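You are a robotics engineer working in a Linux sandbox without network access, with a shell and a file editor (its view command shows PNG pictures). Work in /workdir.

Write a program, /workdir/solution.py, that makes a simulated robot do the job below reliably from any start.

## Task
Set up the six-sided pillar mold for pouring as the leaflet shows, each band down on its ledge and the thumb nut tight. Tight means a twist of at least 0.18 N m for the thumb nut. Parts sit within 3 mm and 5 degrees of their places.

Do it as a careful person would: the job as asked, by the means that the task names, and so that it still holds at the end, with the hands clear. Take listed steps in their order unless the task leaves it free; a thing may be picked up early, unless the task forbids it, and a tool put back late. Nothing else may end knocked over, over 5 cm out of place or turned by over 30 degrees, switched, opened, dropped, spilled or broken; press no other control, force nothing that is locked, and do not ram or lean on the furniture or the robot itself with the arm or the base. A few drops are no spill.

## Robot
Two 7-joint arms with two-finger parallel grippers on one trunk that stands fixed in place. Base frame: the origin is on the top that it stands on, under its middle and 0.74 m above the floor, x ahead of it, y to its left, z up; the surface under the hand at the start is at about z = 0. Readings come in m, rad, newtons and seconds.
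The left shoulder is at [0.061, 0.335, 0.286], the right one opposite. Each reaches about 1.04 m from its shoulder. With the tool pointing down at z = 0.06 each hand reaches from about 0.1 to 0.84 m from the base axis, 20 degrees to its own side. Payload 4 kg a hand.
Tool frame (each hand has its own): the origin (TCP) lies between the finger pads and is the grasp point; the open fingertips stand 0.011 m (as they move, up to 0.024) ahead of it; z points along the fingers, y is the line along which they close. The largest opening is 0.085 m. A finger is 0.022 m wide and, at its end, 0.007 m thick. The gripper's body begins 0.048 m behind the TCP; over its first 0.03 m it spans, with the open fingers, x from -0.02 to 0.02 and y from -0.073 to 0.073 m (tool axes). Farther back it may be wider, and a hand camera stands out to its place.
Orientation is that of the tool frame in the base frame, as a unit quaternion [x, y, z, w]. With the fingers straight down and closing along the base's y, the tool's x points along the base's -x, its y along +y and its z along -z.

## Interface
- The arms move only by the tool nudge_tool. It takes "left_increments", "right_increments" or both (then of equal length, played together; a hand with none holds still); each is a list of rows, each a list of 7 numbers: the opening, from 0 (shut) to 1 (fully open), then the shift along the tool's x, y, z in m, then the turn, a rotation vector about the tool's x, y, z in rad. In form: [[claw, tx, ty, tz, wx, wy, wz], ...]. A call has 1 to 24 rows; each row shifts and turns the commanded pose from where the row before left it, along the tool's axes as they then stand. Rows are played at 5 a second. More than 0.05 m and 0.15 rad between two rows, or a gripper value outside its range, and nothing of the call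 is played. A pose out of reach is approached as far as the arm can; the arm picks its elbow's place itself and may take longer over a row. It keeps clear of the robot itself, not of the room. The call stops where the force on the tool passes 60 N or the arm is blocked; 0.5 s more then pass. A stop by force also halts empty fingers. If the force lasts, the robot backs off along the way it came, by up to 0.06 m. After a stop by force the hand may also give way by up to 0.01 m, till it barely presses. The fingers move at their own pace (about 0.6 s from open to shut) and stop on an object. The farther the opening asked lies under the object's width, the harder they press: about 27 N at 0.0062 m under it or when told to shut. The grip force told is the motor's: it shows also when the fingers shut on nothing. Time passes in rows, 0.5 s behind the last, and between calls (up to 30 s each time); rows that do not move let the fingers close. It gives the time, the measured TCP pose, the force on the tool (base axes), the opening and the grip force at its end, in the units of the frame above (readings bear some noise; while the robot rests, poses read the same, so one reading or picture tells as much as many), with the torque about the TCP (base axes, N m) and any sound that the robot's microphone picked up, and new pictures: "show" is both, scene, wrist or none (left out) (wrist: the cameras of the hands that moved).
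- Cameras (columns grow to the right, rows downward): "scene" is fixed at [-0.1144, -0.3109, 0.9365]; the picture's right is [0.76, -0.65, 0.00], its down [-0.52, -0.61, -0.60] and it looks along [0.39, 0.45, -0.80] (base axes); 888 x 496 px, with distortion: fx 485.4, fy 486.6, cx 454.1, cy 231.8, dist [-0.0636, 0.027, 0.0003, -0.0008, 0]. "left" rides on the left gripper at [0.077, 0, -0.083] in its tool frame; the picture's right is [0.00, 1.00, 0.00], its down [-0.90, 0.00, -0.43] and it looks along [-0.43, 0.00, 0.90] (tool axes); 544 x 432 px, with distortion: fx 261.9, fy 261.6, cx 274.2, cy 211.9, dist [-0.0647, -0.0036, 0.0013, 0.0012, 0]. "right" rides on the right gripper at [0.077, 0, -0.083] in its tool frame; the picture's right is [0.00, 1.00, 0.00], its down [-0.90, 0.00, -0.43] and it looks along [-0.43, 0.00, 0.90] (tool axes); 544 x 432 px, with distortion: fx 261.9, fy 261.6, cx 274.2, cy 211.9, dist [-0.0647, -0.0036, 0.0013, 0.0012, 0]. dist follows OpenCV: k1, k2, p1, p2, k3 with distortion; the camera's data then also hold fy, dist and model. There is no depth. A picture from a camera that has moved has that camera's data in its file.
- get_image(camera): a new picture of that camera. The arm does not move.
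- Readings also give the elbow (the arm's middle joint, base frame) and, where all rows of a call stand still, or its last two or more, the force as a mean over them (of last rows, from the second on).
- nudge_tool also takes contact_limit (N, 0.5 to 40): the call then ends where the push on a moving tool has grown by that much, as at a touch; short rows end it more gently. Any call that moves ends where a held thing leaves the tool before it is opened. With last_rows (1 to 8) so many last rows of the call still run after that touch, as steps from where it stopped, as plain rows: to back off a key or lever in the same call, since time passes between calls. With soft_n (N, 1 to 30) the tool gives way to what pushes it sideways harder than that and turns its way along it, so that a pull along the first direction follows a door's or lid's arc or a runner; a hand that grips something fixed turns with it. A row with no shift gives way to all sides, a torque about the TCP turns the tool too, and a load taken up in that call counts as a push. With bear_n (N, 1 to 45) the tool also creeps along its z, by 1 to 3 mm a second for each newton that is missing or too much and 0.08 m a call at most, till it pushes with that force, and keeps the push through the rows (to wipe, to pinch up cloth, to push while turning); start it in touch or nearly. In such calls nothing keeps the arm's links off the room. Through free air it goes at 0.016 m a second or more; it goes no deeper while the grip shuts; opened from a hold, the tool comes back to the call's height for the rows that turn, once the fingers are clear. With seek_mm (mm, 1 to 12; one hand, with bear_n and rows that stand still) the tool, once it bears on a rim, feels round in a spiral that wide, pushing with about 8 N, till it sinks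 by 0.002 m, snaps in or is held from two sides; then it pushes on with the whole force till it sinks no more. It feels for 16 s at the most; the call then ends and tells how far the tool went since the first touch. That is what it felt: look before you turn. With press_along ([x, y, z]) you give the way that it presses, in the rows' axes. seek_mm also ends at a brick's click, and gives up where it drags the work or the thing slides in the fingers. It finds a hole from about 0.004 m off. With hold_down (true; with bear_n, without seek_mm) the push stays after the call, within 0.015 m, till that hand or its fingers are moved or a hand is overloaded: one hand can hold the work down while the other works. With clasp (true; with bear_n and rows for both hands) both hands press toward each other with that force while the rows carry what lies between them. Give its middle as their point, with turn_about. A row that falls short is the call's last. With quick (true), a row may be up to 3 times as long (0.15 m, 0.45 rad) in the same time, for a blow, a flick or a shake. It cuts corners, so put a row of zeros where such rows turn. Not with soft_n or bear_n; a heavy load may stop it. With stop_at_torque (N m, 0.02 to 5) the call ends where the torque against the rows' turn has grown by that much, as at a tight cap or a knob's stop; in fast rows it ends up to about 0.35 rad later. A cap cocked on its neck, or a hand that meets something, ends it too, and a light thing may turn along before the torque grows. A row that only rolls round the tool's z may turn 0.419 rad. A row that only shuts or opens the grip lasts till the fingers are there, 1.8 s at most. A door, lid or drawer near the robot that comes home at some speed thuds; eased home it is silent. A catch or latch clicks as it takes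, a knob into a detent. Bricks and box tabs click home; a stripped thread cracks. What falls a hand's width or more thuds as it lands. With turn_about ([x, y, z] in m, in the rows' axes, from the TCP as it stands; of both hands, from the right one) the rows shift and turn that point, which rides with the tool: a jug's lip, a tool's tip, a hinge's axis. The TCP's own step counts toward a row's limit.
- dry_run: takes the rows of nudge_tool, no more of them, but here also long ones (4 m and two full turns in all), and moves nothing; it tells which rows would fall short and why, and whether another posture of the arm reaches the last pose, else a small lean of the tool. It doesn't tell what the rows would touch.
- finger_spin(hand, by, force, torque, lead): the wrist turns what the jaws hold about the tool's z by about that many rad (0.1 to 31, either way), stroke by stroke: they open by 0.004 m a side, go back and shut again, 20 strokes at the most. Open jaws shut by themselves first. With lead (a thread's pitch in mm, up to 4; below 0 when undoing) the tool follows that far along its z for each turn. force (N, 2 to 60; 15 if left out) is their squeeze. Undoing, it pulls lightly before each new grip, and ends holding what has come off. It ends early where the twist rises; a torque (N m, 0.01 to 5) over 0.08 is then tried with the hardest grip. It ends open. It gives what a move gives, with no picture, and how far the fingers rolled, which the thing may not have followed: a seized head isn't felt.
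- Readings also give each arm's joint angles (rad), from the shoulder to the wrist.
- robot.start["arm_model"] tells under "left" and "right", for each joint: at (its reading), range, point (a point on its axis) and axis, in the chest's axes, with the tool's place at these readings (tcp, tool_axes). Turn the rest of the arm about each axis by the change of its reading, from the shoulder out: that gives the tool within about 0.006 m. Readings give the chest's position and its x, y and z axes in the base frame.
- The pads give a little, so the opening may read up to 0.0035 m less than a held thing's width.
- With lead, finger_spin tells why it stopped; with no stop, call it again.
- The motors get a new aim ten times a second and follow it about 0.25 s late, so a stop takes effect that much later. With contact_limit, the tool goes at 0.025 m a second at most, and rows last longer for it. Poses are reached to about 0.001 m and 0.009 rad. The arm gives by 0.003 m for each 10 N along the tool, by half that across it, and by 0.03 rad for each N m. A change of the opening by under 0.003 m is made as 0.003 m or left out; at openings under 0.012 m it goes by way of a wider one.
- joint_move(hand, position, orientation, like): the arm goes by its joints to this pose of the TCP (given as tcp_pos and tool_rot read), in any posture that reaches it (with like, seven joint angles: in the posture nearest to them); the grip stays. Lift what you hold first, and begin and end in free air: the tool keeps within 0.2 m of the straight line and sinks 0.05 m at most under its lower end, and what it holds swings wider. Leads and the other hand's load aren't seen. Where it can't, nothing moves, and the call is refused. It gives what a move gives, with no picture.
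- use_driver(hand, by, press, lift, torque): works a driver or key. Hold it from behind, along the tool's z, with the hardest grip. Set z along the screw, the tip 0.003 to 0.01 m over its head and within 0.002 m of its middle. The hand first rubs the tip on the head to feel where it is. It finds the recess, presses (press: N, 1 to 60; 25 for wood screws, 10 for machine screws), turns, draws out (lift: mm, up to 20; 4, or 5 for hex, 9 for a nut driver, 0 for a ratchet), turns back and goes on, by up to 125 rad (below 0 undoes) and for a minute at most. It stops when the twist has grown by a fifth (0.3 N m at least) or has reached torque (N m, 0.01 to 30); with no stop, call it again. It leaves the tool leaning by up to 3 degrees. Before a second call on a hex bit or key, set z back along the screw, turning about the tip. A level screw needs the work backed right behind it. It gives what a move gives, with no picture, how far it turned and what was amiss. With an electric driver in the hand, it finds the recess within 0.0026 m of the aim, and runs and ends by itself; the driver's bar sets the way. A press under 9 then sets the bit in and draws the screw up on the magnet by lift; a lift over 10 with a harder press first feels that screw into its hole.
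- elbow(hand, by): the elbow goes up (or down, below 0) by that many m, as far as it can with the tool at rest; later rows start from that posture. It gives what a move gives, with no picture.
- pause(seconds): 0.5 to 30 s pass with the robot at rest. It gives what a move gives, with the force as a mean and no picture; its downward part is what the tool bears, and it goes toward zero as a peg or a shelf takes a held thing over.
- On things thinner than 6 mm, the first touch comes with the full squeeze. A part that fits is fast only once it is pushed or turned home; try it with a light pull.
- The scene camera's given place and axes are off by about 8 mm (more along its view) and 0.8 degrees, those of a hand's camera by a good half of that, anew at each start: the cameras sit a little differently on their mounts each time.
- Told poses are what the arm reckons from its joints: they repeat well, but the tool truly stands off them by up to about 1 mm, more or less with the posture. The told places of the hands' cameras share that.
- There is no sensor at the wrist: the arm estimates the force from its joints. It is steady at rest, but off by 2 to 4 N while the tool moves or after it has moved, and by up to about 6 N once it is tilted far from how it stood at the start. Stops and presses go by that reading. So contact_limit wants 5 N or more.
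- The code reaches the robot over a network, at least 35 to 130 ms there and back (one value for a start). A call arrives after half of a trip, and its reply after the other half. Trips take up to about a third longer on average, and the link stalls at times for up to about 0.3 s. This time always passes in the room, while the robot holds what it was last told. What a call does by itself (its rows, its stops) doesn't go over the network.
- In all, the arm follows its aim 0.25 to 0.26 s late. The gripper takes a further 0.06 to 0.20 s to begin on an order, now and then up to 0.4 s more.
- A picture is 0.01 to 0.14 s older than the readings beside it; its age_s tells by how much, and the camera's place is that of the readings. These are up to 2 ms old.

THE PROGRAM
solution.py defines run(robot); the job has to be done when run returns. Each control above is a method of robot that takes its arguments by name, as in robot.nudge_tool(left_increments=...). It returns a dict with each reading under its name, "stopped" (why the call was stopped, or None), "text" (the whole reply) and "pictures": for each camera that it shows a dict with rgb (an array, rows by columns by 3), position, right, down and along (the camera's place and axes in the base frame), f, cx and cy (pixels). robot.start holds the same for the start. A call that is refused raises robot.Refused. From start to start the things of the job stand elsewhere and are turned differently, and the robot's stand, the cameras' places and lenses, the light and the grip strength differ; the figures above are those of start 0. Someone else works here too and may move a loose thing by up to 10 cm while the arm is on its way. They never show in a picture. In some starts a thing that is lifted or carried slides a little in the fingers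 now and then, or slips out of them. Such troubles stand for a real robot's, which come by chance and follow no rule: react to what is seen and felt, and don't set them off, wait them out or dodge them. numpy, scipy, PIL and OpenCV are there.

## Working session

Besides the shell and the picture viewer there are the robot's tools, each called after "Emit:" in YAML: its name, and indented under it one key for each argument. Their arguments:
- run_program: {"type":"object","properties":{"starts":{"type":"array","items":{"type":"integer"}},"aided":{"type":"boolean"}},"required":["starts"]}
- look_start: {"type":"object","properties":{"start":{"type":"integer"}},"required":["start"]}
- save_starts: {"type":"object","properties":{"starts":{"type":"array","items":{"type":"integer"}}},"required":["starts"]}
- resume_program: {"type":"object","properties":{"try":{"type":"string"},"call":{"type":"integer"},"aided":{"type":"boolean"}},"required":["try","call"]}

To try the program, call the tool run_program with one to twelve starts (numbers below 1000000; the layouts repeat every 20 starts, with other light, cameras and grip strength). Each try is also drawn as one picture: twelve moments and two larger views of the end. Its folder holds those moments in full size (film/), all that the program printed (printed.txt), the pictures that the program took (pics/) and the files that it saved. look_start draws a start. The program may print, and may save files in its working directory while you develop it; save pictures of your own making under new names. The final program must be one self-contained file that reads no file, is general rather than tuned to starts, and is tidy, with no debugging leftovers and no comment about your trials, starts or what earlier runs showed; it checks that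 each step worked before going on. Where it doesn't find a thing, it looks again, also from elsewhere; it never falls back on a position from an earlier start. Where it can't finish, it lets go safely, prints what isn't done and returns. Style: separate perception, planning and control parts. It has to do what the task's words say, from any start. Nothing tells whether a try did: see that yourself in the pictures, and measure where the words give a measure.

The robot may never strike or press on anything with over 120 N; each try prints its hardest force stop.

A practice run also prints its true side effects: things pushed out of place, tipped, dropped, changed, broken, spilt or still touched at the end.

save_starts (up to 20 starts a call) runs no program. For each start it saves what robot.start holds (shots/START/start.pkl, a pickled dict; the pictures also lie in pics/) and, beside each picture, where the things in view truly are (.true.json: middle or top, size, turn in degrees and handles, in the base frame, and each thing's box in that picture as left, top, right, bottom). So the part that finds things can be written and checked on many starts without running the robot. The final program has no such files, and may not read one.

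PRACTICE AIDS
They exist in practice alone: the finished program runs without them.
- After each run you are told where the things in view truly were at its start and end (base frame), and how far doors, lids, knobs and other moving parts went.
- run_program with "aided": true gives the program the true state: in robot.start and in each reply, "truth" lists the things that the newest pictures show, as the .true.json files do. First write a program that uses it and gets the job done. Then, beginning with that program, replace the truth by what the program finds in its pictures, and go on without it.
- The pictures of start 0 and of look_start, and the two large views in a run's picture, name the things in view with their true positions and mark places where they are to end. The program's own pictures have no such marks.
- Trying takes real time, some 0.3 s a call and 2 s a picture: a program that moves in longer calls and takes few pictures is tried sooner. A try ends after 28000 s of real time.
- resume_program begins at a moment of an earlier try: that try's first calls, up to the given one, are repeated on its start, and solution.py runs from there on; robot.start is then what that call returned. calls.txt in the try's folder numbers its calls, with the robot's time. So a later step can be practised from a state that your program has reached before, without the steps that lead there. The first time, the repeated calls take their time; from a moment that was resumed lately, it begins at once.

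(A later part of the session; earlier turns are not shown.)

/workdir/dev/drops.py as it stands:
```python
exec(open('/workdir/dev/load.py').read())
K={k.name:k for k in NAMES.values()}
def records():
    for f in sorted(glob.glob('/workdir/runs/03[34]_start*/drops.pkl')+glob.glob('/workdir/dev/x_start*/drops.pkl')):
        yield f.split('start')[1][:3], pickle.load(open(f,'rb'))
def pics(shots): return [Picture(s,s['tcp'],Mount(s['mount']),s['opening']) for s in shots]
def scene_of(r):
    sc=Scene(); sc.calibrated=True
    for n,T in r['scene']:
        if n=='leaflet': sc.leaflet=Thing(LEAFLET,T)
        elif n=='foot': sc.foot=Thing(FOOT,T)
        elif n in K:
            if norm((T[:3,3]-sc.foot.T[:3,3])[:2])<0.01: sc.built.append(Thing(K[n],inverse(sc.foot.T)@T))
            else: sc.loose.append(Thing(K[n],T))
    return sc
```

```bash
cd /workdir; sed -n 301,620p src/50_control.py; cat dev/tail.py
```

```text
        """The kinds of the parts whose places are not known."""
        kinds = ORDER[len(self.scene.built) + bool(self.holder or self.placed is not None):]
        for thing in self.scene.loose:
            kinds.remove(thing.kind)
        return kinds

    def survey(self):
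        """Looks over the whole table for the leaflet, the foot and the parts that are still loose."""
        scene = self.scene
        pictures = self.look_round()
        if not pictures:
            raise Setback("the hands do not get over the table")
        if not scene.leaflet:
            scene.find_leaflet(pictures)
        scene.find_foot(pictures)
        if not scene.foot:
            raise Setback("the foot is not to be seen")
        if scene.calibrated:
            scene.drop_strays(pictures, scene.TABLE)
        else:
            for arm in reversed(self.hands):
                pictures += self.look_from(arm, self.planner.views(arm, scene.foot.middle, 0.2, 3, 0.0))
            scene.calibrate(pictures)
            scene.find_standing(pictures, self.missing)
            scene.adjust(pictures, [scene.foot] + [thing for thing in scene.loose if thing.kind is not HALF])
        self.gather(pictures, scene.TABLE)

    def lose(self, point, message):
        self.lost_at = point
        raise Setback(message)

    def lose_track(self, thing, how):
        """Stops trusting the place of a loose part."""
        self.scene.loose.remove(thing)
        self.lose(thing.middle, f"the {thing.kind.name} {how}")

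    def search(self):
        """Looks for what is lost round the place where it was last seen."""
        point, self.lost_at = self.lost_at * (1, 1, 0), None
        pictures = self.look_at(point, 0.28, 4)
        if pictures:
            self.scene.drop_strays(pictures, nearby(point, 0.18))
            self.gather(pictures, nearby(point, 0.25))

    def gather(self, pictures, area):
        """Looks from close by at whatever may be a missing part in pictures of an area."""
        for kind in self.missing:
            seen = self.scene.find_fallen(pictures, kind, area)[:3]
            thing = next(filter(None, map(self.look_closely, seen)), None)
            if thing:
                self.take_note(thing)

    def look_closely(self, seen):
        """The part as it truly lies where it seemed to be, or None."""
        with self.scene.supposing([], [seen]):
            pictures = self.look_at(seen.middle, seen.middle[2] + 0.05 + 0.9 * seen.kind.solid.size, 3)
        if not pictures:
            return None
        return next(iter(self.scene.find_fallen(pictures, seen.kind, nearby(seen.middle, 0.09))), None)

    def take_note(self, thing):
        """Counts a part that was found as loose, unless it has fallen into its own place on the mold."""
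        kind, scene = thing.kind, self.scene
        if kind is ORDER[len(scene.built)] and self.placed is None and not self.holder:
            for seat in self.planner.seats(kind):
                error = inverse(scene.foot.T @ seat) @ thing.T
                turned = wrap(yaw_of(error), kind.period) if kind.period else 0.0
                if (norm(error[:2, 3]) < 0.004 and lean_of(error) < 4 * DEG and abs(turned) < 8 * DEG
                        and (error[2, 3] < kind.tolerance or kind in (SEAL, NUT))):
                    self.placed = seat
                    return
        scene.loose.append(thing)

    def look_at_mold(self):
        return self.look_at(apply(self.scene.foot.T, (0, 0, 0.07)), 0.19, 2)

    # ---- Taking a part ----

    def hover_over(self, kind):
        """Brings a hand over a loose part of this kind, or over one in its way. Returns the grasp and a picture."""
        scene = self.scene
        for _ in range(4):
            things = scene.loose_of(kind)
            grasp = self.planner.grasp_for(things) or self.planner.grasp_to_free(things)
            if not grasp:
                self.lose_track(things[0], "is out of the hands' reach")
            hand, planned = self.use(grasp.arm), grasp.pick
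            self.go(grasp.overlook)
            picture = hand.look()
            if not scene.look_for([picture], grasp.thing):
                self.lose_track(grasp.thing, "is not where it was")
            scene.check_round(picture, grasp.thing)
            if np.all(np.less(gap(planned, grasp.pick), (0.008, 8 * DEG))) and self.planner.approach(grasp) < np.inf:
                return grasp, picture
        self.lose_track(grasp.thing, "does not stay in its place")

    def take(self, wanted):
        grasp, overview = self.hover_over(wanted)
        hand, thing, kind, scene = self.hand, grasp.thing, grasp.thing.kind, self.scene
        hand.asked = grasp.opening
        self.go(grasp.near)
        picture = hand.look()
        if not scene.track([picture], thing):
            raise Setback(f"the {kind.name} does not show between the fingers")
        scene.track([picture, overview], thing)
        hand.settle(grasp.near)
        hand.feel(grasp.pick, 10)
        if hand.pose[2, 3] > grasp.pick[2, 3] + 2.5 * MM:
            self.planner.shunned.append((hand.arm, grasp.pick))
            raise Setback(f"the fingers met something above the {kind.name}")
        hand.settle(grasp.pick, 0.6 * MM)
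        x, _, z = (inverse(hand.pose) @ grasp.pick)[:3, 3]
        hold = grasp.load.hold
        hand.grip(hold.grip_opening)
        if not hold.least_opening < hand.opening < hold.width + 0.004:
            self.planner.shunned.append((hand.arm, grasp.pick))
            hand.grip(grasp.opening)
            self.lose_track(thing, "is not between the fingers as it should be")
        scene.loose.remove(thing)
        hand.load, self.refusals = Thing(kind, shift(x, 0, z) @ grasp.load.T, hold, thing), 0
        hand.lift(0.03)
        self.check_load()

    def check_load(self):
        """Looks how the part sits in the working hand. Returns the picture, and whether the part shows in it."""
        hand, load = self.hand, self.hand.load
        picture = hand.look()
        if hand.opening <= load.hold.least_opening:
            hand.load = None
            self.lose(apply(hand.pose, load.middle), f"the {load.kind.name} is not in the hand")
        return picture, self.scene.track_load(picture, load)

    def let_go(self):
        """Opens the fingers and draws them up clear."""
        hand, load = self.hand, self.hand.load
        thing, hand.load = Thing(load.kind, hand.pose @ load.T), None
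        hand.grip(load.hold.let_go_opening)
        top = max(each.top for each in [thing] + self.scene.mold if norm((each.middle - thing.middle)[:2]) < 0.04)
        hand.follow(line(hand.pose, drawn_out(hand.pose, hand.opening, top + 0.015), 0.015))
        hand.asked = OPEN

    def set_down(self, spot):
        """Leaves the held part on the table in this pose, or else in any."""
        hand, load = self.hand, self.hand.load
        spot = self.planner.any_spot(hand.arm, load)[1] if spot is None else spot
        if spot is None:
            raise Setback(f"there is no place for the {load.kind.name}")
        try:
            self.go(raised(tool_at_rest(load, spot), 0.03))
            self.check_load()
            goal = tool_at_rest(load, spot)
            hand.settle(raised(goal, 0.008), 0.6 * MM)
            hand.feel(raised(goal, -0.003), 8)
            if hand.pose[2, 3] > goal[2, 3] + 0.006:
                raise Setback(f"the {load.kind.name} met something above the table")
        except Setback:
            self.planner.shunned.append((hand.arm, tool_at_rest(load, spot)))
            raise
        self.let_go()
        self.scene.loose.append(Thing(load.kind, spot))

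    # ---- Putting a part in ----

    def deliver(self, kind):
        """Puts the held part in, or sets it down if it was only in the way or cannot go in as it is held."""
        hand = self.use(self.holder.arm)
        if hand.opening <= hand.load.hold.least_opening:
            self.check_load()
        if hand.load.kind is not kind:
            return self.set_down(None)
        _, seat = self.planner.seat_for(hand.arm, hand.load)
        if seat is None or self.refusals:
            return self.set_down(self.planner.spot_for(hand.arm, hand.load)[1])
        self.put_in(seat)
        self.placed = seat
        if kind is NUT:
            self.tighten()
        self.let_go()
        if kind is SEAL:
            self.press_seal()

    def tool_for(self, seat, height, aside=(0.0, 0.0)):
        """The tool pose that has the held part over its seat, with its underside at a height."""
        load = self.hand.load
        return self.scene.foot.T @ seat @ shift(*aside, height - load.kind.seat) @ inverse(load.T)

    def aim(self):
        """Measures the held part and the foot in one picture."""
        picture, seen = self.check_load()
        if not seen:
            self.refusals += 1
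            raise Setback(f"the {self.hand.load.kind.name} does not show between the fingers")
        if not self.scene.track([picture], self.scene.foot):
            self.scene.forget_foot()
            raise Setback("the foot is not where it was")

    def put_in(self, seat):
        """Lowers the held part to where it is let go. If it meets a rim, it tries close beside."""
        hand, kind = self.hand, self.hand.load.kind
        outward = np.array([0.0, 0.004 if kind is HALF else 0.0])   # a half passes the seal's top at a distance
        self.go(self.tool_for(seat, self.planner.over_mold(kind), outward))
        self.aim()
        hand.settle(self.tool_for(seat, self.planner.over_mold(kind), outward), 0.8 * MM)
        for aside in CLOSE_BESIDE:
            hand.feel(self.tool_for(seat, kind.entry + 0.007, outward), 10)
            self.aim()
            hand.settle(self.tool_for(seat, kind.entry + 0.005, outward + aside))
            if kind is HALF:
                hand.feel(self.tool_for(seat, 0.0355, outward + aside), 10)
                if hand.load_height < 0.038:
                    hand.feel(self.tool_for(seat, 0.0345, 0.15 * outward + aside), 10)
            if kind is not HALF or hand.load_height < 0.038:
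                hand.feel(self.tool_for(seat, kind.release - 0.002, 0.08 * outward + aside), kind.push)
            if hand.load_height < kind.release + kind.slack:
                return
            print(f"The {kind.name} stopped {(hand.load_height - kind.release) / MM:.1f} mm high.")
            hand.lift(kind.entry + 0.007 - hand.load_height)
        self.refusals += 1
        raise Setback(f"the {kind.name} does not go in")

    def press_seal(self):
        """Slides the seal down the pin: with level fingertips at first, then leaning past the pin's top."""
        home = SEAL.seat + 0.024
        for tilts, top, end in (((0.0,), 0.168, 0.105), ((-30 * DEG, 30 * DEG), 0.112, home)):
            arm, R = self.planner.push_on_seal(tilts, (top, end))
            if not arm:
                raise Setback("there is no way to push the seal")
            hand = self.use(arm)
            self.go(raised(self.planner.fingers_on_pin(R, 0.168), 0.02))
            self.scene.track([hand.look()], self.scene.foot)
            hand.grip(STRADDLE)
            hand.settle(self.planner.fingers_on_pin(R, 0.172))
            goal = self.planner.fingers_on_pin(R, end)
            for force, circling in ((25, 0.0012), (32, 0.0018), (40, 0.0022), (45, 0.0022), (45, 0.0015)):
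                if end > home or hand.pose[2, 3] > goal[2, 3] + 0.015:
                    hand.follow(line(hand.pose, raised(goal, -0.003), 0.004), contact_limit=25)
                    print(f"seal push: {(hand.pose[2, 3] - goal[2, 3]) / MM:.1f} mm left", hand.reading("force"))
                if end == home and hand.pose[2, 3] < goal[2, 3] + 0.015:
                    hand.bear_down(force, circling)
                    print(f"seal bear: {(hand.pose[2, 3] - goal[2, 3]) / MM:.1f} mm left", hand.reading("force"))
                if hand.pose[2, 3] < goal[2, 3] + (0.002 if end == home else 0.006):
                    break
            hand.lift(0.012)
            hand.travel(line(hand.pose, self.planner.fingers_on_pin(R, 0.18), 0.02))
            hand.asked = OPEN

    def tighten(self):
        """Runs the nut between the fingers down, and measures the twist that it then takes."""
        hand = self.hand
        for _ in range(6):
            reply = hand.call("finger_spin", hand=hand.side, by=31, force=15, torque=self.TWIST_ASKED, lead=0.8)
            print("spin", reply["stopped"], hand.pose[2, 3], hand.opening)
            if reply["stopped"]:
                break
        hand.grip(NUT.holds[0].let_go_opening)
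        free = np.mean([hand.torque_after_roll(-0.12) for _ in range(8)])
        hand.grip(0.0)
        hand.torque_after_roll(0.12, bear_n=self.STEADYING)
        twists = []
        while len(twists) < 4 or len(twists) < 7 and np.mean(twists[-4:]) < self.TWIST_ASKED:
            twists.append(hand.torque_after_roll(0.12, bear_n=self.STEADYING) - free)
        self.twist = np.mean(twists[-5:])
        print(f"Twist on the nut: {self.twist:.2f} N m.", free, np.array(twists))

    def tighten_anew(self, nut):
        """Takes hold of the nut where it sits on the pin, and tightens it."""
        grasp = self.planner.grasp_to_turn(nut)
        if not grasp:
            raise Setback("there is no way to reach the thumb nut")
        hand = self.use(grasp.arm)
        self.go(grasp.near)
        hand.grip(grasp.opening)
        hand.feel(grasp.pick, 10)
        self.tighten()
        hand.grip(grasp.opening)
        self.back_off()

    def inspect(self, kind):
        """Checks by sight that the part left on the mold sits in its place, and counts it as built in."""
        scene, seat = self.scene, self.placed
        part = scene.find_on_mold(self.look_at_mold(), kind, seat)
        if not part:
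            self.placed = None
            self.lose(scene.foot.middle, f"the {kind.name} does not show on the mold")
        error = inverse(scene.foot.T @ seat) @ part.T
        print(f"{kind.name}: {np.round(error[:3, 3] / MM, 1)} mm, {np.round(rotvec_of(error) / DEG, 1)} degrees")
        upright = lean_of(error) < 4 * DEG
        if kind is NUT and upright and (self.twist < self.TWIST_NEEDED or error[2, 3] >= kind.tolerance):
            self.twist = 0.0
            self.tighten_anew(part)
        elif upright and error[2, 3] < kind.tolerance:
            self.placed = None
            scene.built.append(Thing(kind, seat @ shift(*error[:2, 3]) @ turn(yaw_of(error))))
        elif kind is SEAL:
            self.press_seal()
        else:
            self.placed = None
            self.lose(scene.foot.middle, f"the {kind.name} is not seated")


def run(robot):
    Job(robot).run()


# ---- development hooks ----
import pickle, traceback
_LOG = []; _TRUTH = {}; _N = [0]
_NAMES = {'mold foot': FOOT, 'wick pin': PIN, 'mold seal': SEAL, 'mold half': HALF, 'wide band': WIDE_BAND, 'narrow band': NARROW_BAND, 'centering cap': CAP, 'thumb nut': NUT}
_call = Hand.call
def _c(self, control, **a):
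    r = _call(self, control, **a); _N[0] += 1
    for ln in r['text'].split('\n'):
        if 'sound' in ln.lower() or 'heard' in ln.lower(): _say('   #%d SOUND' % _N[0], ln[:120])
    if r.get('pictures') and self.side in r['pictures']:
        d = dict(r['pictures'][self.side]); d.update(loaded=bool(self.load), hand=self.side, tcp=self.pose, opening=self.opening, truth=r.get('truth'), call=_N[0], tag=' '.join(f.name for f in traceback.extract_stack()[-6:-2]))
        _snap(); _LOG.append(d)
    if r['stopped'] and 'as much as was asked' not in str(r['stopped']) or _VERB: _say('   #%d' % _N[0], control, 'stopped:', r['stopped'], self.reading('force'))
    return r
Hand.call = _c
_VERB = False
def _snap():
    if _LOG and 'scene' not in _LOG[-1] and _JOB:
        j = _JOB[0]
        _LOG[-1]['scene'] = [(t.kind.name, t.T, t.held) for t in j.scene.things + [h.load for h in j.hands.values() if h.load]] + _EXTRA
        _LOG[-1]['mount'] = j.scene.mounts[_LOG[-1]['hand']].T
_JOB = []; _EXTRA = []; _OUT = []
def _say(*a):
    _OUT.append(' '.join(str(x) for x in a))
_print = print
def print(*a):
    _say('> #%d' % _N[0], *a)
    if str(a[0])[0].isupper(): _print('#%d' % _N[0], ' '.join(map(str, a))[:150])
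def _wrap(cls, name, after=None):
    f = getattr(cls, name)
    def g(self, *a, **k):
        r = f(self, *a, **k)
        if after: after(self, r, *a)
        return r
    setattr(cls, name, g)
def _load(sc, r, picture, load):
    _snap()
    d = load.T @ inverse(getattr(load, '_first', load.T)); load._first = getattr(load, '_first', load.T)
    _say('   #%d load %s %s agr %.2f open %.4f drift %s %s' % (_N[0], load.kind.name, r, agreement(sight([picture], load)), _JOB[0].hand.opening, np.round((load.T[:3, 3] - load._first[:3, 3]) / MM, 1), np.round(rotvec_of(d) / DEG, 1)))
_wrap(Scene, 'track_load', _load)
_wrap(Scene, 'track', lambda sc, r, pictures, thing, *a: _say('   #%d track %s %s %s %.1f agr %.2f' % (_N[0], thing.kind.name, r, np.round(thing.T[:2, 3] / MM, 1), yaw_of(thing.T) / DEG, agreement(sight(pictures, thing, sc.others(thing))))))
_wrap(Hand, 'feel', lambda h, r, goal, f: _say('   #%d feel left %s F %s' % (_N[0], np.round((h.pose[:3, 3] - goal[:3, 3]) / MM, 1), h.reading('force'))))
_RNG = [None]; _DONE = set()
_travel = Hand.travel
def _t(self, poses):
    names = [f.name for f in traceback.extract_stack()]
    if self.load and 'put_in' in names and names[-2] == 'go':
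        step = len(_JOB[0].scene.built)
        if step not in _DONE:
            _DONE.add(step)
            if _RNG[0].random() < _DROPS.get(step, 0):
                i = int(_RNG[0].integers(1, len(poses)))
                _travel(self, poses[:i])
                self.asked = min(OPEN, self.load.hold.width + 0.012)
                self.follow(poses[i:i + 2])
                self.grip(self.load.hold.grip_opening)
                print('Test drop', self.load.kind.name, i, len(poses), np.round(apply(self.pose, self.load.middle), 3))
                raise Setback('test drop')
    return _travel(self, poses)
Hand.travel = _t
_build = Job.build_in
def _b(self, kind, step):
    if step > _UNTIL: raise Setback('end of test')
    return _build(self, kind, step)
Job.build_in = _b
def _found(sc, r, pictures, kind, *a):
    _snap()
    _say('   #%d found' % _N[0], kind.name, len(pictures), getattr(sc, 'dbg', ''), [(np.round(t.middle, 3), round(lean_of(t.T) / DEG)) for t in r])
_wrap(Scene, 'find_fallen', _found)
_wrap(Planner, 'grasp_for', lambda p, g, things: _say('   #%d grasp' % _N[0], g and (g.arm.side, g.thing.kind.name, g.thing.kind.holds.index(g.load.hold), np.round(tool_angles(g.pick) / DEG), np.round(g.pick[:3, 3], 3))))
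_wrap(Job, 'set_down', lambda j, r, spot: _say('   #%d set down' % _N[0], np.round(j.scene.loose[-1].middle, 3), round(lean_of(j.scene.loose[-1].T) / DEG), np.round(tool_angles(j.hand.pose) / DEG)))
def run(robot):
    _RNG[0] = np.random.default_rng(int(robot.start['pictures']['scene']['rgb'].sum()) + _SEED)
    np.set_printoptions(precision=3, suppress=True, linewidth=200)
    job = Job(robot); _JOB.append(job)
    try: job.run()
    except Exception:
        _print(traceback.format_exc()[-700:])
    _snap()
    pickle.dump(_LOG, open('shots.pkl', 'wb')); open('log.txt', 'w').write('\n'.join(_OUT) + '\n')
```

```bash
cd /workdir; export OMP_NUM_THREADS=1; cat dev/t25.py; cat dev/sum.sh; (python dev/t25.py > dev/t25.out 2>&1 &) ; ls runs/036_start224; sh dev/sum.sh 036_start224 170 | head -150
```

```text
exec(open('/workdir/dev/drops.py').read())
import multiprocessing as mp
cv2.setNumThreads(1)
D=[d for d in pickle.load(open('/workdir/dev/close.pkl','rb')) if len(sys.argv)<2 or d['kind'] in sys.argv[1:] or d['id'] in sys.argv[1:]]
def job(d):
    k=K[d['kind']]; c=np.array(d['truth']['centre']); sc=scene_of(d); ps=pics(d['shots']); t0=time.time()
    F=sc.find_fallen(ps,k,nearby(c+0.004,0.09)); t=F[0] if F else None
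    if not t: return print(d['id'],k.name,d['truth']['tilt'],'NONE',sc.dbg[:3],flush=True)
    e=norm(t.middle-c)/MM; tl=lean_of(t.T)/DEG; dt=abs(tl-d['truth']['tilt'])
    if k.reversible: dt=min(dt,abs(180-tl-d['truth']['tilt']))
    ok=e<3.5 and dt<6
    print(d['id'],k.name,d['truth']['tilt'],'ok ' if ok else 'BAD','%.1f %.0f'%(e,tl),sc.dbg[:3 if ok else 7],'%.0fs'%(time.time()-t0),flush=True)
with mp.get_context('fork').Pool(2) as P: P.map(job,D,1)
#!/bin/sh
for d in /workdir/runs/$1*; do echo "== $d"; grep -E "found|set down|^> #[0-9]+ [A-Z]|SOUND|stopped:" $d/log.txt | grep -v "finger_spin stopped" | sed 's/np.float64//g; s/array//g' | cut -c1-${2:-170}; done
calls.txt
film
film.png
log.txt
pics
printed.txt
shots.pkl
solution.py
== /workdir/runs/036_start224
   #101 SOUND heard: thud
> #102 Test drop seal 9 13 [0.373 0.019 0.218]
> #102 Setback: test drop.
> #103 Setback: the seal is not in the hand.
   #112 found seal 4 [(143, (0.61)), (143, (0.61))] [(([ 0.402, -0.061,  0.023]), 29)]
   #120 found seal 3 [(176, (0.74)), (176, (0.74))] [(([ 0.401, -0.061,  0.012]), 180)]
   #144 set down [ 0.44  -0.15   0.022] 98 [-89. -58.   1.]
> #162 Setback: the seal is not between the fingers as it should be.
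   #171 found seal 4 [(149, (0.64)), (133, (0.65))] [(([ 0.441, -0.15 ,  0.022]), 98)]
   #177 found seal 3 [(175, (0.65)), (154, (0.65))] [(([ 0.441, -0.151,  0.022]), 98)]
> #192 Setback: the seal is not between the fingers as it should be.
   #201 found seal 4 [(146, (0.63)), (138, (0.62))] [(([ 0.441, -0.151,  0.022]), 98)]
   #207 found seal 3 [(177, (0.66)), (154, (0.65))] [(([ 0.441, -0.151,  0.022]), 98)]
   #234 set down [ 0.44  -0.15   0.012] 0 [-30.  39.  -0.]
   #315 SOUND heard: thud
> #316 Test drop mold half 11 12 [0.353 0.022 0.211]
> #316 Setback: test drop.
> #317 Setback: the mold half is not in the hand.
   #326 found mold half 4 [(85, (0.32)), (5, (0.32))] [(([0.366, 0.014, 0.081]), 13), (([ 0.144, -0.193,  0.072]), 138)]
   #332 found mold half 3 [(97, (0.36)), (31, (0.25))] [(([0.366, 0.014, 0.082]), 12)]
   #356 set down [ 0.303 -0.157  0.055] 0 [121.   0.  -0.]
   #375 SOUND heard: thud, thud
   #375 nudge_tool stopped: stopped in row 8 (left hand): the held thing left the tool; the commanded pose is now the measured one [-0.8  2.2 -0.3]
> #375 Setback: the left hand was stopped: stopped in row 8 (left hand): the held thing left the tool; the commanded pose is now the measured one.
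> #376 Setback: the mold half is not in the hand.
   #387 found mold half 4 [(418, (0.78)), (366, (0.78))] [(([ 0.19 , -0.295,  0.013]), 93)]
   #394 found mold half 3 [(459, (0.76)), (402, (0.77))] [(([ 0.19 , -0.294,  0.013]), 93), (([ 0.136, -0.299,  0.013]), 93)]
   #407 nudge_tool stopped: stopped in row 2 (left hand): the held thing left the tool; the commanded pose is now the measured one [-1.8  0.4 -0.7]
> #408 Setback: the mold half is not in the hand.
   #418 found mold half 4 [(405, (0.69)), (356, (0.7))] [(([ 0.357, -0.188,  0.013]), 93), (([ 0.077, -0.356,  0.055]), 0)]
   #424 found mold half 3 [(374, (0.65)), (327, (0.66))] [(([ 0.357, -0.188,  0.013]), 93)]
   #451 set down [ 0.507 -0.107  0.055] 0 [ 60. -56.   0.]
   #508 set down [ 0.447 -0.137  0.055] 0 [ 64. -46.   0.]
   #665 SOUND heard: thud
> #666 Test drop thumb nut 12 18 [0.437 0.031 0.216]
> #666 Setback: test drop.
> #667 Setback: the thumb nut is not in the hand.
   #677 found thumb nut 4 [(72, (0.57)), (65, (0.55))] [(([0.574, 0.113, 0.014]), 90)]
   #685 found thumb nut 3 [(80, (0.49)), (79, (0.49))] [(([0.573, 0.116, 0.01 ]), 0)]
   #699 nudge_tool stopped: stopped in row 1 (left hand): the held thing left the tool; the commanded pose is now the measured one [-1.6 -0.5 -0.3]
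> #699 Setback: the thumb nut is not in the hand.
   #709 found thumb nut 4 [(72, (0.54)), (72, (0.53))] [(([0.584, 0.132, 0.01 ]), 0)]
   #716 found thumb nut 3 [(111, (0.59)), (108, (0.58))] [(([0.582, 0.133, 0.01 ]), 180)]
   #744 set down [ 0.44 -0.15  0.01] 180 [ 59. -42.   1.]
   #761 SOUND heard: thud
   #761 nudge_tool stopped: stopped in row 9 (left hand): the held thing left the tool; the commanded pose is now the measured one [-2.5 -4.3  0.3]
> #761 Setback: the left hand was stopped: stopped in row 9 (left hand): the held thing left the tool; the commanded pose is now the measured one.
> #762 Setback: the thumb nut is not in the hand.
   #773 found thumb nut 4 [(82, (0.6)), (82, (0.6))] [(([ 0.3  , -0.099,  0.01 ]), 0)]
   #780 found thumb nut 3 [(102, (0.61)), (94, (0.63))] [(([ 0.3  , -0.1  ,  0.014]), 90)]
   #803 set down [ 0.29  -0.15   0.014] 90 [-39.  -0.  -7.]
   #830 set down [ 0.5  -0.12  0.01] 0 [ -0. -58.   0.]
   #854 SOUND heard: thud
   #854 nudge_tool stopped: stopped in row 10 (right hand): the held thing left the tool; the commanded pose is now the measured one [-0.6 -0.7  2.1]
> #854 Setback: the right hand was stopped: stopped in row 10 (right hand): the held thing left the tool; the commanded pose is now the measured one.
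> #855 Setback: the thumb nut is not in the hand.
   #864 found thumb nut 4 [(81, (0.57)), (81, (0.59))] [(([ 0.49 , -0.128,  0.01 ]), 180)]
   #871 found thumb nut 3 [(148, (0.7)), (147, (0.7))] [(([ 0.49 , -0.129,  0.01 ]), 180)]
   #897 set down [ 0.29 -0.15  0.01] 180 [-61. -42.   2.]
   #931 set down [ 0.5   -0.12   0.014] 90 [ 52. -51.   8.]
> #940 Setback: the right hand has no free way.
> #942 Setback: the right hand has no free way.
> #944 Setback: the right hand has no free way.
> #946 Setback: the right hand has no free way.
> #948 Setback: the right hand has no free way.
> #950 Setback: the right hand has no free way.
> #950 Giving up: the thumb nut could not be built in.
> #951 Not done: thumb nut
```

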